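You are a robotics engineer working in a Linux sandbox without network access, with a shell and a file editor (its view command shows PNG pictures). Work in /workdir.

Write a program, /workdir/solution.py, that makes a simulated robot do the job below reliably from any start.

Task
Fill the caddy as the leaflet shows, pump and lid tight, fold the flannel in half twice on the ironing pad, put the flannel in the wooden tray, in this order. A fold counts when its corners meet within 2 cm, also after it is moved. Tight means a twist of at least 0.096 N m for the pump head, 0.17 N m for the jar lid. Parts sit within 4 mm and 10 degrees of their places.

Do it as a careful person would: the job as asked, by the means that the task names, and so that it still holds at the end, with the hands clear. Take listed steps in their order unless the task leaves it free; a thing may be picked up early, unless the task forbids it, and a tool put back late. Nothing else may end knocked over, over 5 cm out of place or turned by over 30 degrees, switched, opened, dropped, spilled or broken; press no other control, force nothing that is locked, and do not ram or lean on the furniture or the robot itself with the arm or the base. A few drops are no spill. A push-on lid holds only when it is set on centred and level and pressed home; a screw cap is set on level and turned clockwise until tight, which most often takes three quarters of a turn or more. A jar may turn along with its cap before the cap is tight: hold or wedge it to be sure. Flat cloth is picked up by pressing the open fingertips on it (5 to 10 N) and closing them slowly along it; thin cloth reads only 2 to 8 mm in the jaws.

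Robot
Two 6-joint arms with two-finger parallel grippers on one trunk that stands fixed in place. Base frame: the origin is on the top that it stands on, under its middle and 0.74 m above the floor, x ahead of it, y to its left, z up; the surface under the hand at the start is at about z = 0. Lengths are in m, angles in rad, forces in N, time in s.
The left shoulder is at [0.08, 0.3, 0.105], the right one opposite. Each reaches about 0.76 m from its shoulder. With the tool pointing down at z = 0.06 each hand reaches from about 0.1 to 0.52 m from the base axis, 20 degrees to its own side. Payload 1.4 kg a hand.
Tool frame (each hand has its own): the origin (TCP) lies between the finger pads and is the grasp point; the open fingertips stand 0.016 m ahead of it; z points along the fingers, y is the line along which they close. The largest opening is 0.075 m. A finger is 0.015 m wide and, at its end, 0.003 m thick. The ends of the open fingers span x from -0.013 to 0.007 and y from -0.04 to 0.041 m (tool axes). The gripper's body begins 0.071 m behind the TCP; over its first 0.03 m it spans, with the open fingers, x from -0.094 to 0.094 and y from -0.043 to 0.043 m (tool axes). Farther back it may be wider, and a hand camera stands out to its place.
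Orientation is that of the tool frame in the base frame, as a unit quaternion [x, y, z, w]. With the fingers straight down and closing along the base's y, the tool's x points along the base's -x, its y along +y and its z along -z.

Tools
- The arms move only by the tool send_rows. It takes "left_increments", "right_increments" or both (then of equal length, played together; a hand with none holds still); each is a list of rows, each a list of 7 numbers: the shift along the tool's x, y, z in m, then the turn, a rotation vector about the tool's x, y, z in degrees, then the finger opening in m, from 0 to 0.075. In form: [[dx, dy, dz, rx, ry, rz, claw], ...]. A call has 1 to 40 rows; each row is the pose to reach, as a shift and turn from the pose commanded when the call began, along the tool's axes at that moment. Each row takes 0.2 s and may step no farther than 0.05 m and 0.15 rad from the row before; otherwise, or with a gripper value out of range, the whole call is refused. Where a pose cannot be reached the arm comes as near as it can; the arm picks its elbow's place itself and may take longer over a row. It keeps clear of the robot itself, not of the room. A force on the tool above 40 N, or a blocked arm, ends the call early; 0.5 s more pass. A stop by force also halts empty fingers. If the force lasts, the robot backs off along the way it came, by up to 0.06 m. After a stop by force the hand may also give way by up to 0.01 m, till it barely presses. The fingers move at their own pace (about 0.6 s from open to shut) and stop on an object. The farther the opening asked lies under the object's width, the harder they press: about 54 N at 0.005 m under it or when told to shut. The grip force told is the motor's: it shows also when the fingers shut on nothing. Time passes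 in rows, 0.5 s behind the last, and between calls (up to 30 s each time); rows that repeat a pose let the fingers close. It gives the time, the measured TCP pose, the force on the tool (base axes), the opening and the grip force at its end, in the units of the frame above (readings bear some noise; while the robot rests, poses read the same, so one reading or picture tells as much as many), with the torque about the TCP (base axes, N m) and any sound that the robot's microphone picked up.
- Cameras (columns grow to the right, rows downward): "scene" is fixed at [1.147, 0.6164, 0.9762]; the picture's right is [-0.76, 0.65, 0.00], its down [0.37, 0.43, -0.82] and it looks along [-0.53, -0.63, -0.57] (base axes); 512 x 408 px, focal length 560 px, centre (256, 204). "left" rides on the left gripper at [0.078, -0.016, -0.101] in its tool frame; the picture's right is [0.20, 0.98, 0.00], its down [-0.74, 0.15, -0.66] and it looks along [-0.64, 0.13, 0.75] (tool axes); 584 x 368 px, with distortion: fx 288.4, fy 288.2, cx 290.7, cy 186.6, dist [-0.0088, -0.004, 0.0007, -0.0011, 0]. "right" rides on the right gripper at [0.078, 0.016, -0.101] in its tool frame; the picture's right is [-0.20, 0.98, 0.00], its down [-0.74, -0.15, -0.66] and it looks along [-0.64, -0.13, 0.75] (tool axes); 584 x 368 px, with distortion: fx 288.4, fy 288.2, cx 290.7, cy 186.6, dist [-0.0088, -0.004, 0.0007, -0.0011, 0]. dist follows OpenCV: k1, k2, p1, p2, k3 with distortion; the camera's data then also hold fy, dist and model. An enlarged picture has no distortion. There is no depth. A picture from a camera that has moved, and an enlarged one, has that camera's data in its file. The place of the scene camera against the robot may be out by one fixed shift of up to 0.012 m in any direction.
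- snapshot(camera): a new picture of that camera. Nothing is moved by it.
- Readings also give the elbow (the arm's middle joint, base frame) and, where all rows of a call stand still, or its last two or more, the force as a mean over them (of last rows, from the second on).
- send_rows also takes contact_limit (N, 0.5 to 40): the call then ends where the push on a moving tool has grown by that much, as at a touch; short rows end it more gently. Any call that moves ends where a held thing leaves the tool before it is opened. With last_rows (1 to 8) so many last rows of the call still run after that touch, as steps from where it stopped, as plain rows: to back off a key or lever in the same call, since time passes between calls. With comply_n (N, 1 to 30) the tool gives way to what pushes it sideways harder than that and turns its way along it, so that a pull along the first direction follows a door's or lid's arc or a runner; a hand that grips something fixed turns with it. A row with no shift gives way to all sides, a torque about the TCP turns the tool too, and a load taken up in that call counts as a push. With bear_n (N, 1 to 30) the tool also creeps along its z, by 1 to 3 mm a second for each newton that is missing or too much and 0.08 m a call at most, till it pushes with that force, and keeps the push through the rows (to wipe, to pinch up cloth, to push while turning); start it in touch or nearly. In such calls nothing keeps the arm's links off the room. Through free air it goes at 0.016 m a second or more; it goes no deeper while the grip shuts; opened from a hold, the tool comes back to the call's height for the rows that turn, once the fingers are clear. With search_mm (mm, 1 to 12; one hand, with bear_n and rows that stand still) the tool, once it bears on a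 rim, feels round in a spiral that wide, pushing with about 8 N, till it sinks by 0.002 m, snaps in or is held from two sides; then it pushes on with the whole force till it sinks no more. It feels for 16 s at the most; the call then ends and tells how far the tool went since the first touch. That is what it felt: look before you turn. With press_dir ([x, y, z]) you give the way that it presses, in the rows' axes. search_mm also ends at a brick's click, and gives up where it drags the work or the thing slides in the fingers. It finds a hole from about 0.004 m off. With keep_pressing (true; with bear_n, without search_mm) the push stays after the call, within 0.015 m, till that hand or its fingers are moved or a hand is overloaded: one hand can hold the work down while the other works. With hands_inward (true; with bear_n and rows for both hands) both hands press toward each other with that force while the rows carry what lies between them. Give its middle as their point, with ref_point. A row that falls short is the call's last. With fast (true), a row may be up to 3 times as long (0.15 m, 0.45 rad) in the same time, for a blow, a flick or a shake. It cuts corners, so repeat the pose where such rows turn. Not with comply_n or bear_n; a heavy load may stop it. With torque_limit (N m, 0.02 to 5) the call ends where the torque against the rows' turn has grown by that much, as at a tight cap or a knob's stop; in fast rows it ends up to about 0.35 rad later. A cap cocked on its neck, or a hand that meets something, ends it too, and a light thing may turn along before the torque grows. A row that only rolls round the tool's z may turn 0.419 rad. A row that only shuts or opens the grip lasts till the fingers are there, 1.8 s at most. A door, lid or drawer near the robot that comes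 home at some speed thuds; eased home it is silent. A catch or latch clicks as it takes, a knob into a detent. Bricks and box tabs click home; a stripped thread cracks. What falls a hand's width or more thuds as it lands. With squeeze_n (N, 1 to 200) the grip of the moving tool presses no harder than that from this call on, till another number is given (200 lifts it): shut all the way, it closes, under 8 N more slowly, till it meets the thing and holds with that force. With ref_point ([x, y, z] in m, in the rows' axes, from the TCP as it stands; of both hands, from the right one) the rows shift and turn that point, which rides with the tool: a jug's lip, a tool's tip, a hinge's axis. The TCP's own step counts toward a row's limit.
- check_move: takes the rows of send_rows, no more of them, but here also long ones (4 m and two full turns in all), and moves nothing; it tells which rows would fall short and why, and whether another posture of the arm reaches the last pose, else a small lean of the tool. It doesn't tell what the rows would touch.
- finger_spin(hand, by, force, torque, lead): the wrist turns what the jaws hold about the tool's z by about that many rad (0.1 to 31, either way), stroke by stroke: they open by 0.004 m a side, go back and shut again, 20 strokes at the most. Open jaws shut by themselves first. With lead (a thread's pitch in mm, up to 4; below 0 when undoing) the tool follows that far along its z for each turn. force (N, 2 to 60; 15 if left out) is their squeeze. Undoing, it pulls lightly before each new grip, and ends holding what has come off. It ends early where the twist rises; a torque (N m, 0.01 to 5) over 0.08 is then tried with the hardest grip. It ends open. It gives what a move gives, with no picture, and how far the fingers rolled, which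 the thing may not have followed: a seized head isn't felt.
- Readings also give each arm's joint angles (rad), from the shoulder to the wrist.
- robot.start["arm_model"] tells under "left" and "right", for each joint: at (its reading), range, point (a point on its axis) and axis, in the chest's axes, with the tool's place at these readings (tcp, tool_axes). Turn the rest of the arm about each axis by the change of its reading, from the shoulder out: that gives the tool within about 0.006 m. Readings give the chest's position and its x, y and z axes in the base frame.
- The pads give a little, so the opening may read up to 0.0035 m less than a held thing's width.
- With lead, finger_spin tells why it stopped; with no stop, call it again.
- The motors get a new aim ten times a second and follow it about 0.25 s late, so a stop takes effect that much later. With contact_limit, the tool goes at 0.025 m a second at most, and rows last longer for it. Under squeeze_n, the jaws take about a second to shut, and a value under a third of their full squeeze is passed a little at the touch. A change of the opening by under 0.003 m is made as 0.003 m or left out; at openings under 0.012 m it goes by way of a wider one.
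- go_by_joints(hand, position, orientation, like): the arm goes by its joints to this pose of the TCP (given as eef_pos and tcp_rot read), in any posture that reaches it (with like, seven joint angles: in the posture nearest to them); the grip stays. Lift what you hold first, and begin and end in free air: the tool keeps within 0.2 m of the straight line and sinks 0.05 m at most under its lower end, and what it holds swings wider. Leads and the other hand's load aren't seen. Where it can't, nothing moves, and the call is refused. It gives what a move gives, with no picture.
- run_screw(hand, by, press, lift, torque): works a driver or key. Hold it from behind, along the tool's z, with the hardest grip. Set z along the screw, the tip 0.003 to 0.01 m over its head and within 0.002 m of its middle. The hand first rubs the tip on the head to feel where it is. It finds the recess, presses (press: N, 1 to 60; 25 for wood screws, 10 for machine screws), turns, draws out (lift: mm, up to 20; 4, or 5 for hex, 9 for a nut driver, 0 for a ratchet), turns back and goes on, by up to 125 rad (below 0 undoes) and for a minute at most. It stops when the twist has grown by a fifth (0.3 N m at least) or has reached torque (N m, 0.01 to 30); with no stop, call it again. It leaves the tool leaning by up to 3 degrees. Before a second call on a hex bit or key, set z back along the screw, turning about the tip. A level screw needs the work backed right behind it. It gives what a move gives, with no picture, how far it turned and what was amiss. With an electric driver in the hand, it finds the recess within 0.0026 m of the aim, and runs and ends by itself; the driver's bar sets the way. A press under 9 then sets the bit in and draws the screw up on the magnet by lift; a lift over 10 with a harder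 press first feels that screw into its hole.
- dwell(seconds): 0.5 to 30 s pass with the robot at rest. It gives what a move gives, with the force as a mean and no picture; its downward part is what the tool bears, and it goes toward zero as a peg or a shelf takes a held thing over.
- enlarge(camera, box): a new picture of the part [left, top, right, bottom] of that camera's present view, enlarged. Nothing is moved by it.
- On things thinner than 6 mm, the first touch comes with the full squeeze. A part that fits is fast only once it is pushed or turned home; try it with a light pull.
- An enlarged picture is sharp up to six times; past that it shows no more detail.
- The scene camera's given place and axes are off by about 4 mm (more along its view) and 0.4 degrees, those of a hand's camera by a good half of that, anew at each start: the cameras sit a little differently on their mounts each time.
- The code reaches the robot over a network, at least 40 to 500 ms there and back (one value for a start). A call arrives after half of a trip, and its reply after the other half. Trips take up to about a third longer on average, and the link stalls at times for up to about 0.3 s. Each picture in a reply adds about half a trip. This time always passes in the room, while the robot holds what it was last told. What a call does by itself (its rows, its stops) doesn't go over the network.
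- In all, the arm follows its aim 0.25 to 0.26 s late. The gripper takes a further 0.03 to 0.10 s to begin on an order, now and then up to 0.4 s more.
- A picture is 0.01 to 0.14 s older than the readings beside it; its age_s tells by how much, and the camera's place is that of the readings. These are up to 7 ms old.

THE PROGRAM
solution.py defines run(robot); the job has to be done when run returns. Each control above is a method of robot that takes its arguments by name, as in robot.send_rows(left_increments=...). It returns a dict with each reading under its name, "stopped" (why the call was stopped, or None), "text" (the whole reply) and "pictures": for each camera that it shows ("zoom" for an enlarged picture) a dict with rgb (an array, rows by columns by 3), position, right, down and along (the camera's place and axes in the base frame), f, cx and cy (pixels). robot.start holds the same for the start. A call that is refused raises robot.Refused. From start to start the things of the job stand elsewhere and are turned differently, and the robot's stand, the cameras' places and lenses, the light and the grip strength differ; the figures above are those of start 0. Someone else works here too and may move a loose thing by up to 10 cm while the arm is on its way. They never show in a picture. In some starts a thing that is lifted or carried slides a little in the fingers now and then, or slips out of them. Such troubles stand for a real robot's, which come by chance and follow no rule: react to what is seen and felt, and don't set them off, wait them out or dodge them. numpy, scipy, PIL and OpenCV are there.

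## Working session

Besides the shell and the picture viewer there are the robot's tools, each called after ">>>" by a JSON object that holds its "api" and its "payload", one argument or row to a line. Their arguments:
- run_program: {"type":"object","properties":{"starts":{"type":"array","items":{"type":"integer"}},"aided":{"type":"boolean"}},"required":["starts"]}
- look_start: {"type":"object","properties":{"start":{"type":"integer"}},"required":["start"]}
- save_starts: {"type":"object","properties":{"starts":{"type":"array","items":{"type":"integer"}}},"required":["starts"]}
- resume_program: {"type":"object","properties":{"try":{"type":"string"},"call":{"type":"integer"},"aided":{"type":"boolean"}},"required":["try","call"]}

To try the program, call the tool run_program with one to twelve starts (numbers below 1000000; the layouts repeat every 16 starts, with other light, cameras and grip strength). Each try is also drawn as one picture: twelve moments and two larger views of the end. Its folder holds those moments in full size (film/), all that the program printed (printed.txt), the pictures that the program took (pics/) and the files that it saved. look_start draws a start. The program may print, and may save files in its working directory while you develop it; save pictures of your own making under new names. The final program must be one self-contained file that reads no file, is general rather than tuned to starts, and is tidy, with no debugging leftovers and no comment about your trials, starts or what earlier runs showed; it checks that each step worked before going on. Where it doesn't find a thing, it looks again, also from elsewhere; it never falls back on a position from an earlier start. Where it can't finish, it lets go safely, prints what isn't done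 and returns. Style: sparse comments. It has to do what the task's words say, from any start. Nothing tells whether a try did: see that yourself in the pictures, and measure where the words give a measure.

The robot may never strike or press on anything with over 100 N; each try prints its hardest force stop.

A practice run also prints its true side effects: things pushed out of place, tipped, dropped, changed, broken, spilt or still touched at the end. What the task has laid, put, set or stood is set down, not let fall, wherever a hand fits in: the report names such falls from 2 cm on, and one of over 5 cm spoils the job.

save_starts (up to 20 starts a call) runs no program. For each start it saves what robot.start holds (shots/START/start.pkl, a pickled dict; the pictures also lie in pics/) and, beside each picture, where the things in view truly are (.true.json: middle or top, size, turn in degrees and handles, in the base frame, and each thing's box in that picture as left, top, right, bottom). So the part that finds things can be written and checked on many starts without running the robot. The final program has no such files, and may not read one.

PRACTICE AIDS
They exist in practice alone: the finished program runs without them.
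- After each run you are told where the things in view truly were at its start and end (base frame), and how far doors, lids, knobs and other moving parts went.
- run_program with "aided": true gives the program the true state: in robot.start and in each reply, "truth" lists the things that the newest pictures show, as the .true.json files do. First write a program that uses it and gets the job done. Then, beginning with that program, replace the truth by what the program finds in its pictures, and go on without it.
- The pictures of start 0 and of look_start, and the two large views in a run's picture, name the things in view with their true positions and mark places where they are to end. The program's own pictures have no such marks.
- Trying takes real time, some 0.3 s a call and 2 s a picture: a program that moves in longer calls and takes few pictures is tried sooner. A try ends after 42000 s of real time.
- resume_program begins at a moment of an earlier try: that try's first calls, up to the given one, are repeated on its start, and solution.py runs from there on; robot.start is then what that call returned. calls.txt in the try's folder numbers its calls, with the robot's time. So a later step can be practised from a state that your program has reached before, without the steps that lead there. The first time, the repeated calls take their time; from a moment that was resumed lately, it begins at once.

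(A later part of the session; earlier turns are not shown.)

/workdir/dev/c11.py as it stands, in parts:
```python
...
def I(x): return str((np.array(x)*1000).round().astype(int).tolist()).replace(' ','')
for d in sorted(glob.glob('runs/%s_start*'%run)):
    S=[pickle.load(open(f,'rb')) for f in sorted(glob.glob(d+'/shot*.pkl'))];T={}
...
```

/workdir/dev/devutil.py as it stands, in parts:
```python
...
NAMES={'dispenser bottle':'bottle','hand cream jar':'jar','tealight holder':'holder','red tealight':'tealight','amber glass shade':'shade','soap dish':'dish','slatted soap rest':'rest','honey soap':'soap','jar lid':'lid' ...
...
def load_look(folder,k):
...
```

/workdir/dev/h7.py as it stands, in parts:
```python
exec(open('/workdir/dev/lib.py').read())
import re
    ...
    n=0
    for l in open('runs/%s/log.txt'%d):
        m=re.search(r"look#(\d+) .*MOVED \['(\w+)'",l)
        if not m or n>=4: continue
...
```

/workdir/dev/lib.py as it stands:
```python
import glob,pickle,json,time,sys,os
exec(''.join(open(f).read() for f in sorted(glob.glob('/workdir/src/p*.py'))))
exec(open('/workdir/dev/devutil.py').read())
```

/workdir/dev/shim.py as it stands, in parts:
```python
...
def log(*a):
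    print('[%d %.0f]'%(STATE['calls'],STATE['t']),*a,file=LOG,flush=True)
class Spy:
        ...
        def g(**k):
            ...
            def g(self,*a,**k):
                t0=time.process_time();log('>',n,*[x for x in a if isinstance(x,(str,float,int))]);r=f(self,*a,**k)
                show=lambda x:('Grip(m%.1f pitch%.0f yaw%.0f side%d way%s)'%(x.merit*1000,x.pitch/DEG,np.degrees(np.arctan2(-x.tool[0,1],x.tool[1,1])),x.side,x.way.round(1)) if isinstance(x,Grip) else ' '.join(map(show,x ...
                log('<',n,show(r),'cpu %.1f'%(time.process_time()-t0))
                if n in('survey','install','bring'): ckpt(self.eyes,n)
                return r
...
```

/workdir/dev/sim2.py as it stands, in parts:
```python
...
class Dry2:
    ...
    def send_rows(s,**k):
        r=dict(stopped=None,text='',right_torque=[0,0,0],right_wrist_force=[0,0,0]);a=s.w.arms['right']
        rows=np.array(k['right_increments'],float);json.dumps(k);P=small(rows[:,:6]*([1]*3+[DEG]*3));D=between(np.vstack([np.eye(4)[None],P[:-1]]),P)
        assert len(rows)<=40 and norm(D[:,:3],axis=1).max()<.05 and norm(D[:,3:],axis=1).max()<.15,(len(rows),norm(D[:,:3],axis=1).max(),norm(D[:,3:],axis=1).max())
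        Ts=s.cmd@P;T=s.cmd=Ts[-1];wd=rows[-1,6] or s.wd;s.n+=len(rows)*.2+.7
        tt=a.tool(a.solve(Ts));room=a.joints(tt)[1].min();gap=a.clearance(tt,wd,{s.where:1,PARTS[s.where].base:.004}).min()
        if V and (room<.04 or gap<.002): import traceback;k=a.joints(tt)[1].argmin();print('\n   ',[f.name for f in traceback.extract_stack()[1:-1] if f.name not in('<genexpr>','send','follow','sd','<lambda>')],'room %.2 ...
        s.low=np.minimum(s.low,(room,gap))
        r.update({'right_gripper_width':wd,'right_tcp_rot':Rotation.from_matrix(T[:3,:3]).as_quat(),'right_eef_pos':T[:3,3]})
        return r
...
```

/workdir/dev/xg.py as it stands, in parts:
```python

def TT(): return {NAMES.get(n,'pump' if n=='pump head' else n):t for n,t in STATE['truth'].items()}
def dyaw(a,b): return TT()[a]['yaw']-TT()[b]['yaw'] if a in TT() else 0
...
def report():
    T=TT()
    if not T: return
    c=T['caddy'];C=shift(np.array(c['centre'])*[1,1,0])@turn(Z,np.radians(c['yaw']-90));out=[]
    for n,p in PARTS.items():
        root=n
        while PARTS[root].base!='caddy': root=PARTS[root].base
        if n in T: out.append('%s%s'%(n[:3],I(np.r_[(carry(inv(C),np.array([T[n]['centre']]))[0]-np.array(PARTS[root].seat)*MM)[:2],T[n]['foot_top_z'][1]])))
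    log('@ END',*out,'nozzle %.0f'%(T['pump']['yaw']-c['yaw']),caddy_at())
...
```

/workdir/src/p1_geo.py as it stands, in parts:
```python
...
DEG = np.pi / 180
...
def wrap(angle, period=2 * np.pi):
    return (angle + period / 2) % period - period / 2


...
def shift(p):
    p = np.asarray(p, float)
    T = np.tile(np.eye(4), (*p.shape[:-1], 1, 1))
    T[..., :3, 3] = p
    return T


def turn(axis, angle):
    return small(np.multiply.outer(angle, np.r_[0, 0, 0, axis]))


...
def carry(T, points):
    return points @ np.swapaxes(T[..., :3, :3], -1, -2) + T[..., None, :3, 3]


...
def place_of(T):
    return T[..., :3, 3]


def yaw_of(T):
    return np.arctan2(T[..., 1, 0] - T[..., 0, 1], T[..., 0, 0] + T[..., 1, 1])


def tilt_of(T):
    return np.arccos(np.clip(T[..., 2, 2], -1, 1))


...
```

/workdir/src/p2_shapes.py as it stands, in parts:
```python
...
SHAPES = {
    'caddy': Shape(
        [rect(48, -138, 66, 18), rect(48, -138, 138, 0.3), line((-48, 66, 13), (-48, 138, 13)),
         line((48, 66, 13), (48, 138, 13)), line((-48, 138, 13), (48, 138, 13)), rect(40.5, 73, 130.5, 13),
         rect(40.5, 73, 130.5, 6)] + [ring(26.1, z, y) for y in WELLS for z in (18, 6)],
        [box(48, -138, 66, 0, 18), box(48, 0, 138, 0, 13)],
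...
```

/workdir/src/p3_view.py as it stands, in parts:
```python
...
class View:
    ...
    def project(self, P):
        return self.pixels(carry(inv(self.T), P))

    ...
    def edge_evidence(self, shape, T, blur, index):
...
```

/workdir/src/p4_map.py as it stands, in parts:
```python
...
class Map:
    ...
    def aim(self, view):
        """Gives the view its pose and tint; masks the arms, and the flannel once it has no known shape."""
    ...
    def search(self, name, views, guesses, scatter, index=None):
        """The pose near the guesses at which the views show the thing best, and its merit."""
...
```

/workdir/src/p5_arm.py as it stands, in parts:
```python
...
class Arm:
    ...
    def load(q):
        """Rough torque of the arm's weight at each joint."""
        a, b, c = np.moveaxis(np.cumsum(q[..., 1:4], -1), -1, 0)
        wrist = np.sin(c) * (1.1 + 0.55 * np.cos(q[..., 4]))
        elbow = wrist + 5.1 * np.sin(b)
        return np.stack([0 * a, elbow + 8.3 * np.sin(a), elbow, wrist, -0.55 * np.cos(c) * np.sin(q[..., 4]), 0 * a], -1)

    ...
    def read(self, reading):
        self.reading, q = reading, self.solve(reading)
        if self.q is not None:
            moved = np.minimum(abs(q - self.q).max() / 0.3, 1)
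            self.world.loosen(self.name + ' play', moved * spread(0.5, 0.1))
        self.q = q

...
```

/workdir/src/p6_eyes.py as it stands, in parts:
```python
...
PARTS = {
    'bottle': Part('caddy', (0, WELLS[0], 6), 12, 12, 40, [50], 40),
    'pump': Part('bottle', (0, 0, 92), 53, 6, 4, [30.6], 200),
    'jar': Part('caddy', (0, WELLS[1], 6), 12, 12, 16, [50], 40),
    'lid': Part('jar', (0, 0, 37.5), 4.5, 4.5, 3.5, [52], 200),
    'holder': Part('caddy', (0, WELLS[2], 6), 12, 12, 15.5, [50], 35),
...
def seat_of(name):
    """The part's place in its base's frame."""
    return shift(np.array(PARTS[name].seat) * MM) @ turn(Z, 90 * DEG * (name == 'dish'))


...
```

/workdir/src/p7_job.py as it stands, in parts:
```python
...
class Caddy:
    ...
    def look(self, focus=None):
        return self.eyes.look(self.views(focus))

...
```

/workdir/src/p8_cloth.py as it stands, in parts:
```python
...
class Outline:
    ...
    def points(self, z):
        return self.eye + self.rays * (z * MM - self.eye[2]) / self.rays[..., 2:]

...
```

```bash
cd /workdir; cat > dev/h8.py <<'EOF'
"pump vs neck: map against truth at the last look before the pokes"
exec(open('/workdir/dev/lib.py').read())
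import re
run,name=sys.argv[1:3];base=PARTS[name].base
for d in sorted(glob.glob('runs/%s_start*'%run)):
    k=0
    for l in open(d+'/log.txt'):
        m=re.search(r'look#(\d+)',l)
        if m: k=int(m.group(1))
        if '@ LOW '+name[:4] in l:
            kk=k-(' ok ' in l)
            w,e,R,L,vs,truth=load_look(d,kk);e.look(vs)
            T={NAMES.get(n,'pump' if n=='pump head' else n):t for n,t in truth.items()}
            rel=place_of(w[name])-place_of(w[base]@seat_of(name))
            c=np.array(T[name]['centre'],float)
            if name=='pump': a=np.radians(T[name]['yaw']-90);c[:2]-=.0058*np.array([np.cos(a),np.sin(a)])
            s=(shift(np.array(T[base]['centre'])*[1,1,0])@turn(Z,np.radians(T[base]['yaw']-90))@seat_of(name))[:3,3]
            print(d[9:],kk,'map',(rel*1000).round(1),'t%.1f'%(tilt_of(w[name])/DEG),'true',((c-s)[:2]*1000).round(1),'t',T[name]['tilt'],'z',T[name]['foot_top_z'],'mapz %.1f'%(w[name][2,3]*1000),'pitch %.0f'%(180-tilt_of(R.pose)/DEG),l[l.index(' o'):l.index('[',20)])
EOF
python dev/h8.py 036 pump | cut -c1-190
python - <<'EOF'
import re,glob,numpy as np
for d in sorted(glob.glob('/workdir/runs/036_start*')):
    M={0:[],1:[]}
    for l in open(d+'/log.txt'):
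        m=re.search(r'shiver trust (\d) miss \[(.*)\]',l)
        if m:
            v=np.array(m.group(2).split(),float)
            if abs(v).max()<5: M[int(m.group(1))].append(v)
    print(d[-7:],len(M[0]),len(M[1]),'trust1 rms',np.sqrt((np.array(M[1])**2).mean(0)).round(2),'trust0',np.sqrt((np.array(M[0])**2).mean(0)).round(2))
EOF
```

```text
start10 16 map [ 1.1 -0.3  8.9] t0.3 true [ 2.3 -0.1] t 1 z [0.059, 0.146] mapz 106.9 pitch 38  o0.0 p 0.9 ok 
start12 15 map [0.2 0.6 8.1] t0.3 true [ 3. -0.] t 1 z [0.059, 0.147] mapz 106.2 pitch 45  o0.0 p 5.3 5.0 5.3 5.3 5.4 5.4 5.3 FAIL 
start12 19 map [0.9 0.2 9. ] t1.2 true [ 5. -1.] t 2 z [0.06, 0.149] mapz 107.1 pitch 48  o0.0 p 5.2 4.9 5.2 5.0 4.9 5.0 5.0 FAIL 
start12 23 map [ 1.3 -0.2  8.7] t0.4 true [ 1.1 -0.9] t 0 z [0.059, 0.146] mapz 106.8 pitch 47  o0.0 p 6.4 6.7 6.7 6.9 7.0 6.9 6.9 FAIL 
start15 15 map [ 1.3 -0.2  7.5] t0.2 true [ 3.2 -1.1] t 1 z [0.058, 0.146] mapz 105.4 pitch 44  o1.5 p 6.4 6.2 6.4 6.3 6.4 6.4 6.9 FAIL 
start15 19 map [0.6 0.1 7.2] t0.4 true [1.2 0.9] t 1 z [0.057, 0.146] mapz 105.0 pitch 44  o0.0 p 6.6 6.5 0.3 ok 
start2 24 map [-0.5  1.5 10.2] t0.1 true [0.2 1.3] t 0 z [0.06, 0.147] mapz 108.1 pitch 30  o0.0 p 7.0 7.4 0.6 ok 
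start21 15 map [-1.7  0.7  8.9] t0.3 true [-0.6  0.5] t 0 z [0.059, 0.146] mapz 106.7 pitch 30  o1.5 p 7.3 7.0 6.9 7.3 6.9 7.1 7.2 FAIL 
start21 19 map [-0.3 -0.5  8.5] t0.2 true [-0.6 -1.5] t 0 z [0.058, 0.145] mapz 106.4 pitch 30  o0.0 p 7.7 7.7 7.6 7.1 7.4 7.7 7.6 FAIL 
start21 23 map [ 0.4 -0.   9.6] t0.5 true [0.4 0.5] t 0 z [0.059, 0.146] mapz 107.4 pitch 31  o0.0 p 7.5 7.5 7.8 0.8 ok 
start24 18 map [1.  1.3 8.6] t0.2 true [ 2.3 -0.1] t 1 z [0.058, 0.146] mapz 106.4 pitch 31  o0.0 p 7.7 7.6 7.5 7.7 7.5 7.5 7.5 FAIL 
start24 22 map [ 0.7 -0.3  7.3] t0.1 true [1.3 0. ] t 1 z [0.057, 0.144] mapz 105.1 pitch 31  o0.0 p 7.5 7.4 7.8 7.2 7.3 7.4 7.4 FAIL 
start24 26 map [0.4 0.2 6.6] t0.4 true [0.3 1. ] t 1 z [0.056, 0.143] mapz 104.4 pitch 31  o0.0 p 1.0 ok 
start3 19 map [ 2.5 -0.7 10. ] t0.8 true [ 2.2 -0.3] t 1 z [0.059, 0.147] mapz 107.9 pitch 30  o1.5 p 6.9 7.1 6.8 6.8 6.9 7.1 6.8 FAIL 
start3 23 map [-0.5 -0.2  8.8] t0.6 true [0.2 0.8] t 0 z [0.058, 0.146] mapz 106.7 pitch 31  o0.0 p 0.7 ok 
start6 15 map [ 0.1 -1.1  8.8] t0.2 true [ 1.2 -2.3] t 1 z [0.058, 0.146] mapz 106.7 pitch 30  o0.0 p 0.4 ok 
start7 15 map [-1.2 -0.5  7.4] t0.5 true [-0.6 -0.4] t 0 z [0.057, 0.145] mapz 105.2 pitch 30  o1.5 p 6.8 6.6 6.9 6.7 6.9 6.9 -0.1 ok 
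start9 15 map [-2.1 -0.6  8.3] t0.9 true [-1.4 -0.8] t 2 z [0.058, 0.146] mapz 106.2 pitch 32  o1.5 p 7.0 6.9 0.1 ok 
start10 172 159 trust1 rms [0.76 0.87 1.63] trust0 [0.77 0.91 1.63]
start12 47 25 trust1 rms [0.45 0.39 1.5 ] trust0 [0.64 0.7  1.66]
start15 221 162 trust1 rms [0.7  0.6  1.33] trust0 [0.7  0.72 1.5 ]
_start2 160 168 trust1 rms [0.77 0.76 1.64] trust0 [0.8  0.85 1.72]
start21 131 104 trust1 rms [0.54 0.6  1.14] trust0 [0.54 0.61 1.44]
start24 62 44 trust1 rms [0.76 0.74 1.65] trust0 [0.91 0.76 1.39]
_start3 117 84 trust1 rms [0.66 0.66 1.3 ] trust0 [0.66 0.63 1.33]
_start6 122 132 trust1 rms [0.93 0.91 1.89] trust0 [0.89 0.82 1.75]
_start7 109 104 trust1 rms [0.69 0.81 1.8 ] trust0 [0.75 0.79 1.83]
_start9 196 152 trust1 rms [0.7  0.63 1.35] trust0 [0.64 0.68 1.48]
```

```bash
cd /workdir; for s in 2 6 7 9 10 15; do echo "== $s"; grep -E "@ (LOW|!!|END)" runs/036_start$s/log.txt | sed -E 's/^\[[0-9]+ [0-9]+\] @ //; s/LOW //; s/ \[[0-9]+,-[0-9]+\][0-9]+$//' | grep -v "^pump" | cut -c1-150 | tr '\n' ';'; echo; done; ls runs/035*/
```

```text
== 2
bott o0.0 p 4.2 ok [0,0,0] t0;jar o0.0 p 5.4 ok [0,0,0] t1;lid o0.0 p 4.5 -0.9 ok [0,1,-1] t0;hold o0.0 p 4.8 ok [-2,1,0] t1;dish o0.0 p 4.7 7.1 1.3 ok [1,0,0] t1;rest o0.0 p 4.7 6.3 1.3 ok [0,1,1] t1;teal o0.0 p 1.8 ok [0,1,2] t0;soap o0.0 p 2.0 ok [1,0,2] t0;shad o0.0 p -0.1 ok [0,-1,0] t0;END bot[-1,0,104] pum[5,1,131] jar[-1,2,48] lid[-1,2,52] hol[-1,2,39] dis[0,0,22] res[-1,0,33] tea[-1,1,48] soa[0,0,54] sha[-1,1,87] nozzle 2;
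== 6
bott o0.0 p 4.5 ok [0,0,0] t1;jar o0.0 p 3.8 ok [1,1,0] t1;lid o0.0 p -0.6 ok [0,0,-1] t0;hold o0.0 p 4.9 ok [1,1,0] t0;!! the dish does not stay in its place;END bot[2,0,104] pum[8,0,131] jar[2,2,48] lid[2,2,52] hol[0,2,39] dis[272,-170,16] res[114,52,16] tea[225,36,16] soa[268,48,21] sha[195,102,55] nozzle;
== 7
bott o1.5 p 4.5 ok [-1,0,0] t0;jar o1.5 p 6.5 ok [-1,0,0] t1;lid o1.5 p 4.4 4.3 -0.6 ok [0,2,-1] t0;hold o1.5 p 5.9 ok [-2,0,-1] t1;!! the dish does not stay in its place;END bot[1,1,104] pum[7,1,131] jar[1,1,48] lid[1,1,52] hol[-1,1,39] dis[267,-206,16] res[118,29,16] tea[182,9,16] soa[281,-10,21] sha[198,80,55] nozzle;
== 9
bott o1.5 p 6.2 ok [-2,1,1] t0;jar o1.5 p 5.1 ok [-1,1,-1] t0;lid o1.5 p -1.7 ok [0,0,-1] t0;hold o1.5 p 6.2 ok [-1,-2,0] t1;dish o1.5 p 0.6 ok [-2,2,-1] t0;rest o1.5 p 4.0 5.1 3.5 3.3 3.4 5.3 5.6 FAIL [2,-1,6] t1;rest o0.0 p 4.9 4.7 0.7 ok [0,1,0] t0;teal o1.5 p 0.8 ok [1,-1,0] t1;soap o0.0 p 0.2 ok [7,-5,-3] t5;shad o1.5 p 6.7 6.8 6.7 6.7 6.8 6.8 6.6 FAIL [0,-1,7] t1;shad o0.0 p 0.1 ok [0,0,0] t0;END bot[-2,0,104] pum[5,0,131] jar[-1,0,48] lid[-1,0,52] hol[-1,0,39] dis[0,0,22] res[0,1,33] tea[-2,-1,48] soa[-2,1,54] sha[-1,0,87] nozzle 0;
== 10
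bott o0.0 p 3.7 ok [0,1,1] t1;jar o0.0 p 6.3 ok [1,0,1] t1;lid o0.0 p -0.6 ok [0,0,-1] t0;hold o0.0 p 5.5 ok [-2,-1,0] t1;dish o0.0 p 0.4 ok [-1,-1,0] t0;dish o0.0 p 7.7 7.4 7.3 0.5 ok [0,0,1] t2;rest o0.0 p 0.8 ok [1,0,1] t0;teal o0.0 p 2.5 ok [0,-1,2] t0;soap o0.0 p 0.9 ok [0,1,1] t0;shad o0.0 p 7.2 7.3 6.8 7.3 7.3 6.9 7.2 FAIL [-1,-2,7] t1;shad o0.0 p 0.4 ok [0,0,1] t1;END bot[2,0,104] pum[8,-1,131] jar[1,2,48] lid[1,2,52] hol[-1,2,39] dis[-1,1,22] res[-1,1,33] tea[-1,1,48] soa[0,1,54] sha[-1,1,87] nozzle -2;
== 15
bott o1.5 p 2.9 ok [0,1,0] t0;jar o1.5 p 5.9 ok [0,-1,0] t0;lid o1.5 p 4.9 5.0 -0.4 ok [0,-1,-1] t0;hold o1.5 p 3.6 ok [0,2,-1] t1;dish o0.0 p 0.8 ok [-1,-1,0] t1;dish o1.5 p 5.7 5.6 5.8 7.7 7.0 5.9 7.2 FAIL [0,0,7] t1;dish o0.0 p 7.7 5.8 8.1 5.9 8.3 7.2 7.5 FAIL [1,-2,7] t1;dish o0.0 p 8.4 6.2 8.5 8.2 8.2 7.5 6.1 FAIL [0,0,6] t0;!! the dish does not go into its place;dish o0.0 p 1.8 ok [0,0,1] t0;dish o1.5 p 2.2 ok [0,0,1] t1;rest o1.5 p 5.6 5.8 5.8 5.8 5.3 5.2 5.3 FAIL [4,3,5] t1;rest o0.0 p 1.4 ok [0,0,1] t0;teal o1.5 p 2.1 ok [-1,0,2] t0;soap o0.0 p 2.2 ok [1,-1,2] t0;shad o1.5 p 6.1 5.6 5.6 5.5 5.7 5.1 5.3 FAIL [0,0,5] t0;shad o0.0 p 6.3 6.1 6.3 0.2 ok [0,1,1] t1;END bot[-1,1,104] pum[-8,2,131] jar[1,1,48] lid[1,1,52] hol[0,1,39] dis[0,0,22] res[0,0,33] tea[0,2,48] soa[1,-3,54] sha[-1,2,87] nozzle -187;
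runs/035_start12/:
D.pkl
calls.txt
film
film.png
log.txt
pics
printed.txt
solution.py

runs/035_start21/:
D.pkl
calls.txt
film
film.png
log.txt
pics
printed.txt
solution.py
```

```bash
cd /workdir; python - <<'EOF'
import pickle,numpy as np,collections
np.set_printoptions(suppress=True,linewidth=160)
for s in (12,21):
    D=pickle.load(open('runs/035_start%d/D.pkl'%s,'rb'));G=collections.defaultdict(list)
    for tag,qc,q,T,C in D:
        if tag.startswith(('dither','come')): G[tag].append(np.r_[np.degrees(q-qc),(T[:3,3]-C[:3,3])*1000])
    for t,v in G.items(): v=np.array(v);print(s,t.ljust(16),'mean',v.mean(0).round(2),'sd',v.std(0).round(2))
EOF
grep -l search_mm runs/*/log.txt | tr '\n' ' '; grep -h search_mm runs/0[12]*/log.txt | cut -c1-330 | sed -E 's/ M\[[^]]*\]//' | awk 'NR%6==0' | head -14
```

```text
12 come             mean [-0.02 -0.01  0.26 -0.17  0.03  0.07 -0.21  0.02 -1.12] sd [0.16 0.32 0.31 0.27 0.19 0.17 1.21 1.14 1.79]
12 dither 0.7 1 8   mean [ 0.01 -0.01  0.1  -0.08  0.12 -0.   -0.2  -0.15 -0.4 ] sd [0.08 0.08 0.1  0.08 0.13 0.1  0.22 0.15 0.37]
12 dither 0.7 2 6   mean [ 0.06 -0.02  0.24 -0.23  0.21  0.1  -0.1  -0.23 -0.95] sd [0.08 0.16 0.21 0.21 0.13 0.11 0.47 0.15 0.17]
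12 dither 1.2 1 10  mean [ 0.04 -0.11  0.21 -0.14  0.17  0.02 -0.33  0.07 -0.37] sd [0.03 0.07 0.08 0.03 0.1  0.03 0.27 0.13 0.23]
12 dither 0.5 2 6   mean [-0.   -0.12  0.26 -0.18  0.02 -0.05 -0.23  0.15 -0.48] sd [0.03 0.07 0.13 0.09 0.07 0.13 0.08 0.3  0.43]
12 dither 1.0 2 8   mean [-0.04 -0.    0.13 -0.09 -0.08 -0.06 -0.1  -0.03 -0.58] sd [0.08 0.01 0.04 0.08 0.13 0.1  0.12 0.28 0.13]
21 come             mean [ 0.04  0.16  0.02 -0.02 -0.    0.13  0.38  0.   -1.02] sd [0.16 0.29 0.26 0.22 0.15 0.15 1.12 0.97 1.99]
21 dither 0.7 1 8   mean [ 0.04 -0.    0.03  0.01 -0.    0.12  0.25  0.33 -0.15] sd [0.05 0.03 0.04 0.06 0.07 0.06 0.3  0.36 0.09]
21 dither 0.7 2 6   mean [ 0.03  0.17 -0.05 -0.01  0.05  0.14  0.33 -0.27 -0.72] sd [0.08 0.19 0.35 0.3  0.13 0.1  0.08 0.29 0.61]
21 dither 1.2 1 10  mean [ 0.05  0.07  0.1  -0.05  0.08  0.06  0.1   0.08 -0.9 ] sd [0.06 0.12 0.21 0.19 0.1  0.02 0.19 0.13 0.24]
21 dither 0.5 2 6   mean [ 0.04  0.17 -0.02 -0.04  0.01  0.1   0.5  -0.22 -0.8 ] sd [0.05 0.01 0.11 0.16 0.09 0.1  0.21 0.29 0.46]
21 dither 1.0 2 8   mean [ 0.01  0.12 -0.01 -0.03  0.01  0.1   0.28 -0.2  -0.57] sd [0.06 0.14 0.05 0.06 0.1  0.15 0.45 0.3  0.58]
runs/010_start3/log.txt 
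```

```bash
cd /workdir; python - <<'EOF'
import cv2,numpy as np
ims=[cv2.imread('runs/036_start3/look%03d.jpg'%k) for k in (45,47,48)]
w=min(i.shape[1] for i in ims);cv2.imwrite('/tmp/v.png',cv2.resize(np.vstack([i[:,:w] for i in ims]),None,fx=.8,fy=.8))
EOF
cat > dev/h9.py <<'EOF'
"nozzle heading: map against truth"
exec(open('/workdir/dev/lib.py').read())
d='runs/'+sys.argv[1]
for k in eval(sys.argv[2]):
    w,e,R,L,vs,truth=load_look(d,k);a=yaw_of(w['pump'])/DEG;e.look(vs);t=truth['pump head']
    print(k,'prior %.0f post %.0f true %.0f'%(a,yaw_of(w['pump'])/DEG,wrap((t['yaw']-90)*DEG)/DEG),'bottle tilt',truth['dispenser bottle']['tilt'],'caddy',truth['bamboo caddy']['centre'],truth['bamboo caddy']['yaw'])
EOF
python dev/h9.py 036_start3 'range(39,49)'; python dev/h9.py 036_start21 'range(37,47)'
```

```text
39 prior 29 post 29 true 32 bottle tilt 0 caddy [0.23, -0.615, 0.009] 90.0
40 prior 29 post 29 true 32 bottle tilt 0 caddy [0.23, -0.615, 0.009] 90.0
41 prior 29 post 29 true 32 bottle tilt 0 caddy [0.23, -0.615, 0.009] 90.0
42 prior 178 post 176 true -112 bottle tilt 0 caddy [0.23, -0.615, 0.009] 90.0
43 prior 176 post 173 true -112 bottle tilt 0 caddy [0.23, -0.615, 0.009] 90.0
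44 prior 173 post 173 true -112 bottle tilt 0 caddy [0.23, -0.615, 0.009] 90.0
45 prior 39 post 31 true 89 bottle tilt 0 caddy [0.232, -0.615, 0.009] 83.0
46 prior 39 post 31 true 89 bottle tilt 0 caddy [0.232, -0.615, 0.009] 83.0
47 prior 31 post 31 true 89 bottle tilt 0 caddy [0.232, -0.615, 0.009] 83.0
48 prior 129 post 128 true 56 bottle tilt 18 caddy [0.236, -0.584, 0.009] 83.0
37 prior 28 post 27 true 29 bottle tilt 0 caddy [0.23, -0.615, 0.009] 90.0
38 prior -9 post -9 true -121 bottle tilt 0 caddy [0.23, -0.615, 0.009] 90.0
39 prior -9 post -9 true -121 bottle tilt 0 caddy [0.23, -0.615, 0.009] 90.0
40 prior -9 post -9 true -121 bottle tilt 0 caddy [0.23, -0.615, 0.009] 90.0
41 prior -9 post -8 true 68 bottle tilt 0 caddy [0.23, -0.615, 0.009] 90.0
42 prior -8 post -8 true 68 bottle tilt 0 caddy [0.23, -0.615, 0.009] 90.0
43 prior -8 post -8 true 68 bottle tilt 0 caddy [0.23, -0.615, 0.009] 90.0
44 prior -12 post -9 true -84 bottle tilt 0 caddy [0.23, -0.615, 0.009] 90.0
45 prior -9 post -9 true -84 bottle tilt 0 caddy [0.23, -0.615, 0.009] 90.0
46 prior -9 post -9 true -84 bottle tilt 0 caddy [0.23, -0.615, 0.009] 90.0
```

View /tmp/v.png

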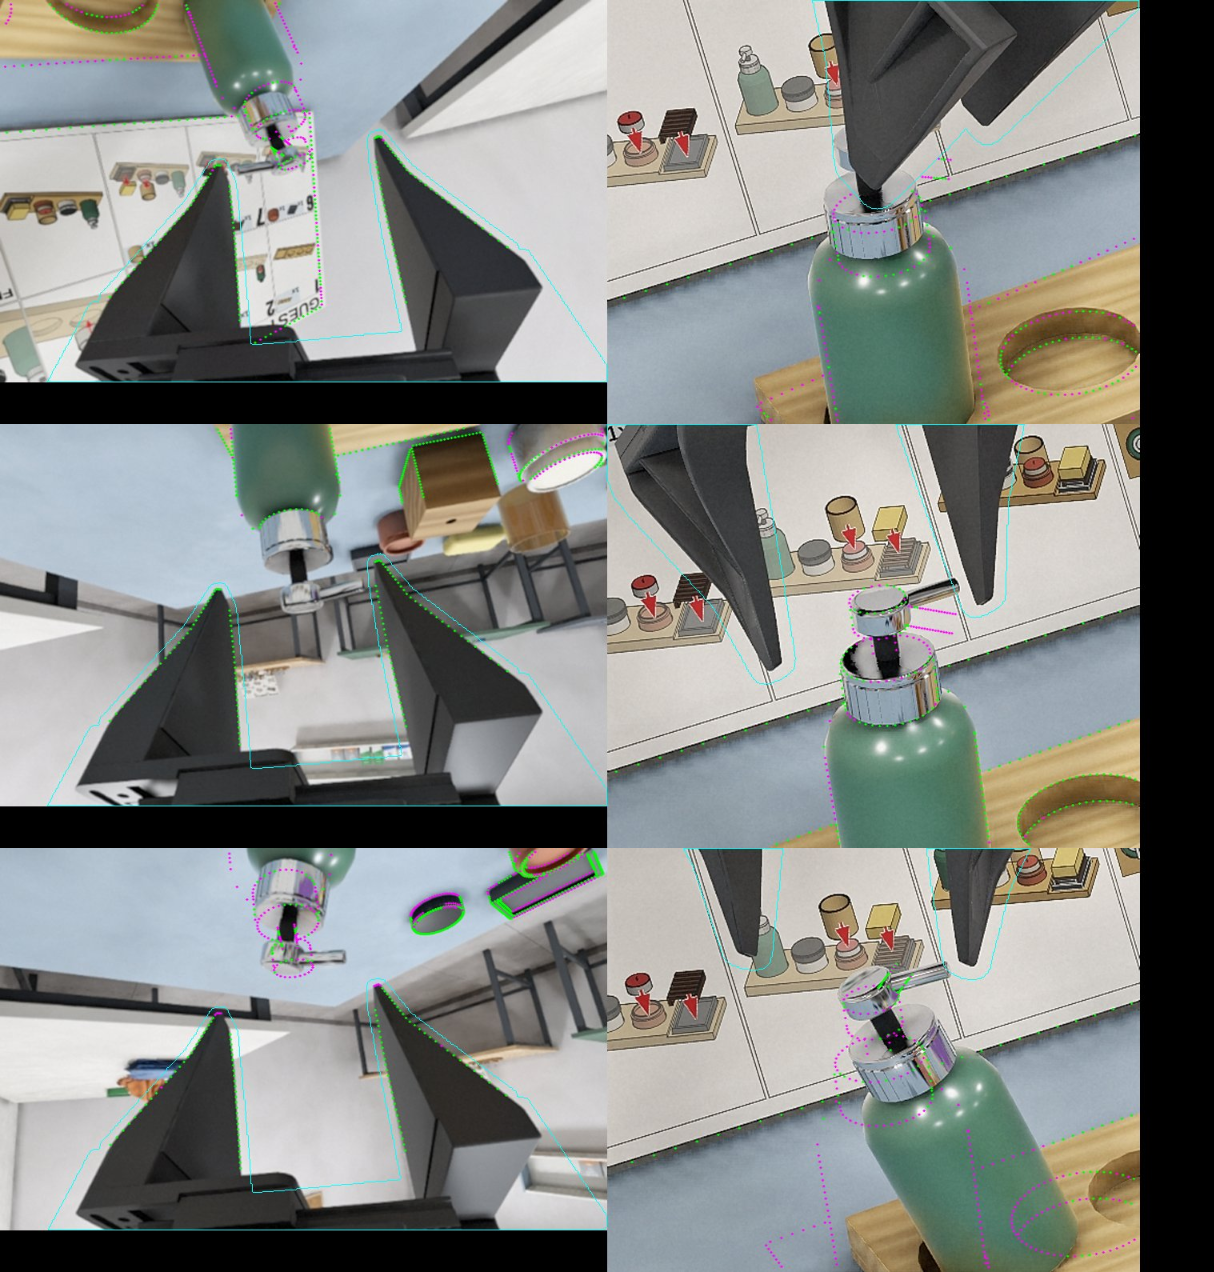

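```bash
cd /workdir; sed -n 50,123p src/p3_view.py; grep -n -A6 "'pump': Shape" src/p2_shapes.py; grep -n -A32 "^class Shape" src/p2_shapes.py; grep -n -A10 "^def line\|^def wall\|^def edges" src/p2_shapes.py | head -40
```

```text
        return layer[v, u]

    def cover(self, pieces, margin):
        """The pixels that convex pieces, grown by a margin, take up."""
        covered = np.zeros(self.mask.shape, np.uint8)
        for corners in pieces:
            P = carry(inv(self.T), corners)
            if P[:, 2].min() > 0.02:
                hull = cv2.convexHull(np.round(self.pixels(P)).astype(np.int32))
                cv2.fillConvexPoly(covered, hull, 1)
                cv2.polylines(covered, [hull], True, 1, max(1, int(3 + 2 * margin * self.f[0] / P[:, 2].max())))
        return covered > 0

    def find_edges(self, uv, normal, span):
        """Offset along each normal to the likeliest edge within span pixels, and its strength."""
        offsets = np.arange(-2 * span - 2, 2 * span + 3) / 2
        across = uv[:, None] + normal[:, None] * offsets[:, None]
        along = normal[:, None, ::-1] * [1.2, -1.2]
        profile = sum(cv2.remap(self.image, (across + k * along).astype(np.float32), None, cv2.INTER_LINEAR,
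                                borderMode=cv2.BORDER_REPLICATE) for k in (-1, 0, 1)) / 3
        slope = norm(profile[:, 2:] - profile[:, :-2], axis=-1)
        left, middle, right, offsets = slope[:, :-2], slope[:, 1:-1], slope[:, 2:], offsets[2:-2]
        merit = (middle >= left) * (middle > right) * np.sqrt(middle) * np.exp(-(offsets / span) ** 2)
        best = np.arange(len(uv)), merit.argmax(1)
        a, b, c = left[best], middle[best], right[best]
        offset = offsets[best[1]] + np.clip(0.25 * (a - c) / np.minimum(a - 2 * b + c, -1e-6), -0.5, 0.5)
        return offset, (merit[best] > 0) * np.clip((b - 0.015) / 0.06, 0, 1)

    def ridge(self, blur):
        """Per pixel and direction: how much there is an edge near it that runs that way."""
        if blur not in self.ridges:
            gx, gy = (cv2.Sobel(self.image, -1, *order) / 8 for order in ((1, 0), (0, 1)))
            slopes = np.stack([norm(gy * np.cos(a) - gx * np.sin(a), axis=2) for a in np.arange(8) * np.pi / 8], -1)
            sharp = np.clip(slopes - np.roll(slopes, 4, -1), 0, None).astype(np.float32)
            sharp = cv2.dilate(sharp / (sharp + 0.03), np.ones((2 * blur - 1,) * 2, np.uint8))
            self.ridges[blur] = cv2.GaussianBlur(sharp, (0, 0), 0.8 * blur)
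        return self.ridges[blur]

    def likeness(self, colour, uv):
        gap = self.look_up(self.image, uv) - colour - self.tint
        light = gap.mean(-1, keepdims=True)
        return np.exp(-0.5 * ((light[..., 0] / 0.35) ** 2 + (norm(gap - light, axis=-1) / 0.13) ** 2))

    def average(self, values, uv, weights):
        shown = weights * self.shows(uv)
        return (values * shown).sum(-1) / (0.6 * shown.sum(-1) + 0.4 * weights.sum(-1) + 1e-9)

    def colour_evidence(self, shape, T):
        """Whether the shape's colour shows at each of the poses T (in the camera's frame), and not all round it."""
        uv = self.pixels(carry(T, shape.patches))
        angles = np.arange(10) * np.pi / 5
        halo = self.pixels(carry(T, shape.middle[None]) + 1.1 * shape.size * np.c_[np.cos(angles), np.sin(angles), 0 * angles])
        inside = self.average(2 * self.likeness(shape.colour, uv) - 0.6, uv, np.ones(uv.shape[:-1]))
        return inside - 0.7 * (self.shows(halo) * self.likeness(shape.colour, halo)).mean(-1)

    def edge_evidence(self, shape, T, blur, index):
        eyes = place_of(inv(T))
        P, facing = shape.outline(eyes, index), shape.facing(eyes)[:, index]
        uv = self.pixels(carry(T, P))
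        run = self.pixels(carry(T, P + shape.tangents[index] * MM)) - uv
        way = np.round(np.arctan2(run[..., 1], run[..., 0]) * 8 / np.pi).astype(int) % 8
        edge = np.take_along_axis(self.look_up(self.ridge(blur), uv), way[..., None], -1)[..., 0]
        return self.average(2 * edge - 0.6, uv, facing)


def anneal(rate, guesses, step, blurs=(4, 4, 3, 3, 2, 2, 1, 1, 1)):
    """Random search for the best guess, on ever sharper edges and in ever smaller steps."""
    for i, blur in enumerate(blurs):
        best = guesses[np.argsort(-rate(guesses, blur))[:int(8 + 90 * 0.55 ** i)]]
        guesses = np.vstack([best, step(best[np.arange(300) % len(best)], 0.7 ** i)])
    merit = rate(guesses, blurs[-1])
    return guesses[merit.argmax()], merit.max()


193:    'pump': Shape(
194-        [wall(15.3, 1, 15), ring(15.3, 0), ring(14.6, 17), wall(3.8, 18, 30), wall(9, 30, 39), ring(9, 40),
195-         ring(9, 30), wall(2.5, -47, -1), line((10, 0, 35.5), (28, 0, 35.5), 3.2, 1)],
196-        [cylinder(15.3, 0, 17), cylinder(3.8, 0, 35), cylinder(2.5, -47, 0), cylinder(9, 30, 40),
197-         box(14.3, -3.2, 3.2, 32.3, 38.7, 2.9, 14.3)], [cylinder(12, -1, 12)], (115, 108, 102), wall(1, 3, 38), 360),
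198-    'pad': Shape(
199-        [square(164, 0, 10), square(164.5, 6, 10), square(163.3, 20, 10)],
81:class Shape:
82-    """A thing's solid, its edges, its colour and the turn after which it looks the same."""
83-
84-    def __init__(self, edges, solids=(), holes=(), colour=(0, 0, 0), patches=None, period=0, rough=0.2):
85-        self.solids, self.holes, self.period, self.rough = solids, holes, period * DEG, rough * MM
86-        edges = np.vstack(edges)
87-        edges = np.vstack([edges, edges[edges[:, 6] > 0] * [1, 1, 1, 1, 1, 1, -1]])
88-        self.points, self.tangents, self.radii = edges[:, :3] * MM, edges[:, 3:6], edges[:, 6] * MM
89-        self.middle = (self.points.min(0) + self.points.max(0)) / 2
90-        self.size = (norm(self.points - self.middle, axis=1) + abs(self.radii)).max() + 2 * MM
91-        self.colour = np.log(np.array(colour) + 40.0)
92-        patches = self.middle + 0.6 * (self.points - self.middle) if patches is None else patches[:, :3] * MM
93-        self.patches = patches[np.linspace(0, len(patches) - 1, 18).astype(int)]
94-        self.facings = {}
95-
96-    @cached_property
97-    def skin(self):
98-        eyes = 9 * np.vstack([turn(Z, np.arange(6) * np.pi / 6)[:, 0, :3] + 0.01 * Z, Z + 0.01 * X])
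99-        P = self.outline(eyes).reshape(-1, 3) / MM
100-        P = P[np.unique(np.round(P / 4), axis=0, return_index=True)[1]]
101-        P = skin(P[ConvexHull(P, qhull_options='QJ').vertices], 10)
102-        return P[np.unique(np.round(P / (6 * MM)), axis=0, return_index=True)[1]]
103-
104-    def distance(self, P, hollow=True):
105-        d = np.min([solid(P / MM) for solid in self.solids], 0)
106-        for hole in self.holes if hollow else ():
107-            d = np.maximum(d, -hole(P / MM))
108-        return d * MM
109-
110-    def outline(self, eye, index=slice(None)):
111-        """The edge points as seen from eye: rounded edges show where the sight line grazes them."""
112-        P, T, r = self.points[index], self.tangents[index], self.radii[index, None]
113-        sight = eye[..., None, :] - P
4:def line(a, b, radius=0, step=2.5):
5-    a, b = np.array(a, float), np.array(b, float)
6-    n = int(np.clip(norm(b - a) / step, 3, 50))
7-    t = (np.arange(n)[:, None] + 0.5) / n
8-    return np.c_[a + (b - a) * t, np.tile(unit(b - a), (n, 1)), np.full(n, radius)]
9-
10-
11-def loop(corners, radius=0):
12-    return np.vstack([line(corners[i - 1], corners[i], radius) for i in range(len(corners))])
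13-
14-
--
32:def wall(r, z0, z1):
33-    return line((0, 0, z0), (0, 0, z1), r)
34-
35-
36-def posts(x, y, z0, z1, radius=0):
37-    return np.vstack([line((a, b, z0), (a, b, z1), radius) for a in (-x, x) for b in (-y, y)])
38-
39-
40-def cylinder(r, z0, z1, y=0, radius=0):
41-    def distance(P):
42-        a = np.hypot(P[..., 0], P[..., 1] - y) - r + radius
```

```bash
cd /workdir; cat > dev/h10.py <<'EOF'
"nozzle merit curves on saved looks"
exec(open('/workdir/dev/lib.py').read())
import re
sh=SHAPES['pump'];idx=np.flatnonzero((sh.points[:,0]>.012)&(sh.points[:,2]>.033)&(abs(sh.tangents[:,0])>.99));out=[]
for d in sys.argv[2:]:
    d='runs/'+d;L_=open(d+'/log.txt').read().split('\n');ks=[];last='';
    for l in L_:
        if '> install jar' in l or '!! the pump does not get' in l: break
        if '< release' in l: last='rel'
        if '> grasp pump' in l and ks+[0]*(last=='rel'): last='app'
        m=re.search(r'look#(\d+)',l)
        if m and last: ks.append((int(m.group(1)),last));last='rel' if 0 else ''
    for k,tag in ks:
        w,e,R,L,vs,truth=load_look(d,k)
        if w.parent.get('pump')!='bottle' or truth['dispenser bottle']['tilt']>3: continue
        e.look(vs);t=wrap((truth['pump head']['yaw']-90)*DEG);a=np.arange(0,360,2)*DEG
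        T=w['pump']@turn(Z,a+t-yaw_of(w['pump']));C=[]
        for v in vs:
            w.aim(v);C.append([v.edge_evidence(sh,inv(v.T)@T,b,idx) for b in (1,2,3)])
        out.append((d,k,tag,np.array(C),wrap(yaw_of(w['pump'])-t)/DEG))
pickle.dump(out,open(sys.argv[1],'wb'))
EOF
(python dev/h10.py /tmp/n1.pkl 036_start{3,21,15,2,6} & python dev/h10.py /tmp/n2.pkl 036_start{7,9,10,24}; wait)
python - <<'EOF'
import pickle,numpy as np
D=pickle.load(open('/tmp/n1.pkl','rb'))+pickle.load(open('/tmp/n2.pkl','rb'));print(len(D))
ang=(np.arange(0,360,2)+180)%360-180
for tag in ('rel','app'):
  for nm,f in [('hand b%d'%b,lambda C,b=b:C[0,b]) for b in range(3)]+[('scene b%d'%b,lambda C,b=b:C[1,b]) for b in range(3)]+[('both b%d'%b,lambda C,b=b:C[:,b].sum(0)) for b in range(3)]+[('all',lambda C:C.sum((0,1)))]:
    e=np.array([ang[f(d[3]).argmax()] for d in D if d[2]==tag]);print(tag,nm,len(e),'bad',(abs(e)>8).sum(),'rms good %.1f'%np.sqrt((e[abs(e)<=8]**2).mean()))
EOF
```

```text
181
rel hand b0 58 bad 44 rms good 2.2
rel hand b1 58 bad 48 rms good 3.0
rel hand b2 58 bad 49 rms good 3.1
rel scene b0 58 bad 34 rms good 2.4
rel scene b1 58 bad 37 rms good 1.5
rel scene b2 58 bad 38 rms good 3.1
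rel both b0 58 bad 27 rms good 2.5
rel both b1 58 bad 29 rms good 2.3
rel both b2 58 bad 29 rms good 3.5
rel all 58 bad 30 rms good 2.1
app hand b0 123 bad 94 rms good 3.0
app hand b1 123 bad 91 rms good 3.0
app hand b2 123 bad 97 rms good 3.7
app scene b0 123 bad 86 rms good 2.7
app scene b1 123 bad 79 rms good 4.1
app scene b2 123 bad 95 rms good 3.9
app both b0 123 bad 63 rms good 2.2
app both b1 123 bad 57 rms good 2.4
app both b2 123 bad 63 rms good 2.6
app all 123 bad 62 rms good 2.1
```

```bash
cd /workdir; python - <<'EOF'
import pickle,numpy as np
D=pickle.load(open('/tmp/n1.pkl','rb'))+pickle.load(open('/tmp/n2.pkl','rb'))
ang=(np.arange(0,360,2)+180)%360-180;rng=np.random.default_rng(0)
for nm,f in [('hand',lambda C:C[0,0]),('scene',lambda C:C[1,0]),('both',lambda C:C[:,0].sum(0)),('both01',lambda C:C[:,:2].sum((0,1))/2)]:
  for sd in (15,30):
    e=[]
    for d in D:
      for k in range(5):
        p=rng.uniform(-20,20);m=f(d[3])-.25*((ang-p)/sd)**2/2;e.append(ang[m.argmax()])
    e=np.array(e);print(nm,sd,'bad>8: %.2f  >20: %.2f'%((abs(e)>8).mean(),(abs(e)>20).mean()))
last=None
for d in D:
    if d[0]!=last: print('\n',d[0][9:],end=' ');last=d[0]
    if d[2]=='rel': print('%d:%.0f'%(d[1],d[4]),end=' ')
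EOF
echo; python dev/h10.py /tmp/n3.pkl 034_start{9,12,15,21}; python - <<'EOF'
import pickle
last=None
for d in pickle.load(open('/tmp/n3.pkl','rb')):
    if d[0]!=last: print('\n',d[0][5:],end=' ');last=d[0]
    print('%d:%.0f'%(d[1],d[4]),end=' ')
EOF
```

```text
hand 15 bad>8: 0.21  >20: 0.05
hand 30 bad>8: 0.31  >20: 0.13
scene 15 bad>8: 0.35  >20: 0.04
scene 30 bad>8: 0.43  >20: 0.14
both 15 bad>8: 0.14  >20: 0.04
both 30 bad>8: 0.18  >20: 0.09
both01 15 bad>8: 0.13  >20: 0.03
both01 30 bad>8: 0.18  >20: 0.08

 start3 35:-3 42:-72 45:-58 
 start21 35:-1 38:112 41:-76 44:75 
 start15 33:-2 36:1 43:106 46:-97 49:7 52:-157 55:-178 
 start2 39:-83 42:2 45:1 48:-3 51:-1 58:0 
 start6 48:-1 51:1 58:117 61:-1 66:1 69:-1 
 start7 35:-0 42:133 45:-3 48:-0 51:-0 
 start9 29:-1 32:13 35:0 38:165 45:-179 48:-165 51:-146 54:-133 61:-178 64:-159 71:-144 74:-1 77:132 83:14 86:24 89:2 
 start10 32:-3 35:2 38:137 45:-168 52:-133 61:-119 66:5 71:2 74:3 
 start24 34:7 41:6 

 034_start9 27:1 29:-2 31:-0 33:0 35:0 37:-1 39:-4 41:-4 43:-5 45:-2 47:-0 49:-1 51:1 
 034_start12 25:1 27:3 29:1 31:-1 33:2 35:3 37:3 39:1 41:-3 43:-5 45:-14 47:-17 49:-17 51:-18 
 034_start15 19:-5 21:-4 23:1 25:2 27:4 29:3 31:1 33:2 35:1 37:-2 39:-2 41:0 43:1 45:-1 
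 034_start21 22:-3 24:-10 26:-7 28:-8 30:-5 32:-4 34:-15 36:-25 38:-24 40:-23 
```

```bash
cd /workdir; sed -i 's/C.append(\[v.edge_evidence(sh,inv(v.T)@T,b,idx) for b in (1,2,3)\])/C.append([v.edge_evidence(sh,inv(v.T)@T,b,idx) for b in (1,2)]+[v.shows(v.project(carry(T,sh.points[idx]))).mean(1)])/' dev/h10.py; (python dev/h10.py /tmp/n1.pkl 036_start{3,21,15,2,6} & python dev/h10.py /tmp/n2.pkl 036_start{7,9,10,24}; wait)
python - <<'EOF'
import pickle,numpy as np
D=pickle.load(open('/tmp/n1.pkl','rb'))+pickle.load(open('/tmp/n2.pkl','rb'))
ang=(np.arange(0,360,2)+180)%360-180;rng=np.random.default_rng(0)
for v,nm in ((0,'hand'),(1,'scene')):
  S=[d for d in D if d[3][v,2][abs(ang)<35].min()>.9]
  for b in (0,1):
    e=[];g=[]
    for d in S:
      m=d[3][v,b];g.append(ang[m.argmax()])
      for k in range(5):
        p=rng.uniform(-25,5);e.append(ang[(m-9*((ang-p<-10)|(ang-p>32))).argmax()])
    e=np.array(e);print(nm,b,len(S),'bad>6: %.2f  >15: %.2f'%((abs(e)>6).mean(),(abs(e)>15).mean()),'global bad %.2f'%(abs(np.array(g))>8).mean(),'peak %.2f'%np.median([d[3][v,b][abs(ang)<5].max() for d in S]))
  if v: print([(d[0][9:],d[1],int(ang[abs(ang)<33][d[3][1,0][abs(ang)<33].argmax()]),round(float(d[3][1,0][abs(ang)<5].max()),2)) for d in S])
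EOF
```

```text
hand 0 181 bad>6: 0.24  >15: 0.13 global bad 0.76 peak 0.55
hand 1 181 bad>6: 0.26  >15: 0.12 global bad 0.77 peak 0.89
scene 0 74 bad>6: 0.26  >15: 0.12 global bad 0.70 peak 0.63
scene 1 74 bad>6: 0.20  >15: 0.06 global bad 0.61 peak 1.04
[('start3', 25, 4, 0.86), ('start3', 27, 6, 0.14), ('start3', 29, -4, 0.94), ('start3', 31, 2, 0.89), ('start3', 33, 0, 0.43), ('start3', 35, -4, 0.71), ('start3', 36, -6, 0.96), ('start3', 40, -6, 0.96), ('start3', 43, 6, 0.94), ('start3', 46, -2, 0.97), ('start21', 27, -2, 0.6), ('start21', 29, -30, 0.63), ('start21', 31, 2, 0.61), ('start21', 33, 0, 0.65), ('start21', 36, -14, 0.53), ('start21', 39, 32, 0.74), ('start21', 42, 18, 0.53), ('start21', 45, 2, 0.88), ('start15', 21, 4, 0.43), ('start15', 23, 0, 0.18), ('start15', 27, -22, 0.78), ('start15', 31, 0, 0.36), ('start15', 36, -26, 0.74), ('start15', 37, -24, 0.84), ('start15', 41, -26, 0.68), ('start15', 44, 4, 0.63), ('start15', 47, -2, 0.86), ('start15', 49, 28, 0.39), ('start15', 50, 0, 0.35), ('start2', 26, 4, 0.76), ('start2', 30, -2, 0.55), ('start2', 32, 4, 0.83), ('start2', 40, -4, 0.77), ('start2', 43, 20, 0.62), ('start2', 52, -4, 0.75), ('start2', 56, -4, 0.81), ('start2', 58, -14, 0.5), ('start6', 21, 2, 0.27), ('start6', 25, 0, 0.14), ('start6', 42, -26, 0.81), ('start6', 46, 14, 0.13), ('start6', 51, -22, 0.79), ('start6', 52, -22, 0.81), ('start6', 56, -22, 0.84), ('start6', 59, 4, 0.44), ('start6', 66, -20, 0.84), ('start6', 67, -20, 0.97), ('start6', 69, -10, 0.74), ('start7', 19, -2, 0.58), ('start7', 21, -30, 0.7), ('start7', 25, -32, 0.75), ('start7', 27, 30, 0.49), ('start7', 31, 30, 0.49), ('start7', 33, -4, 0.42), ('start7', 36, -12, 0.58), ('start7', 40, -12, 0.58), ('start7', 43, 2, 0.74), ('start7', 49, -26, 0.88), ('start7', 51, 0, 1.08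), ('start9', 19, 0, 0.47), ('start9', 23, 10, 0.6), ('start9', 25, 2, 0.52), ('start9', 27, -2, 0.55), ('start9', 36, 2, 0.86), ('start9', 72, -2, 0.33), ('start9', 75, -2, 0.66), ('start9', 78, -2, 0.4), ('start9', 89, 2, 0.89), ('start10', 71, 2, 0.51), ('start24', 32, 20, 0.42), ('start24', 34, 6, 0.43), ('start24', 35, 10, 0.26), ('start24', 39, 10, 0.14), ('start24', 41, 4, 0.56)]
```

```bash
cd /workdir; cat > dev/h11.py <<'EOF'
exec(open('/workdir/dev/lib.py').read())
tiles=[]
for d,k in [('6',66),('6',51),('7',49),('7',51),('9',89),('15',37),('21',39),('2',58),('7',25),('6',42)]:
    w,e,R,L,vs,truth=load_look('runs/036_start'+d,k);e.look(vs);t=wrap((truth['pump head']['yaw']-90)*DEG);T=w['pump']@turn(Z,t-yaw_of(w['pump']));col=[]
    for v in vs:
        P=v.project(carry(T,np.array([[0,0,.0355],[.028,0,.0355]])));s=norm(v.project(carry(T,np.array([[0,0,.0355]]))+v.T[:3,0]*.036)[0]-P[0])
        rgb=v.picture['rgb'];k_=120/s;M=np.array([[k_,0,120-k_*P[0,0]],[0,k_,120-k_*P[0,1]]]);im=cv2.warpAffine(rgb[...,::-1].copy(),M,(240,240),flags=cv2.INTER_CUBIC)
        cv2.circle(im,tuple(int(x) for x in M@np.r_[P[1],1]),3,(0,0,255),1);cv2.putText(im,'%s/%d %.0f'%(d,k,t/DEG),(2,14),0,.45,(0,0,255));col.append(im)
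    tiles.append(np.vstack(col))
cv2.imwrite('/tmp/v.png',np.vstack([np.hstack(tiles[:5]),np.hstack(tiles[5:])]))
EOF
python dev/h11.py
```

```text
Traceback (most recent call last):
  File "/workdir/dev/h11.py", line 7, in <module>
    rgb=v.picture['rgb'];k_=120/s;M=np.array([[k_,0,120-k_*P[0,0]],[0,k_,120-k_*P[0,1]]]);im=cv2.warpAffine(rgb[...,::-1].copy(),M,(240,240),flags=cv2.INTER_CUBIC)
        ^^^^^^^^^
AttributeError: 'View' object has no attribute 'picture'
```

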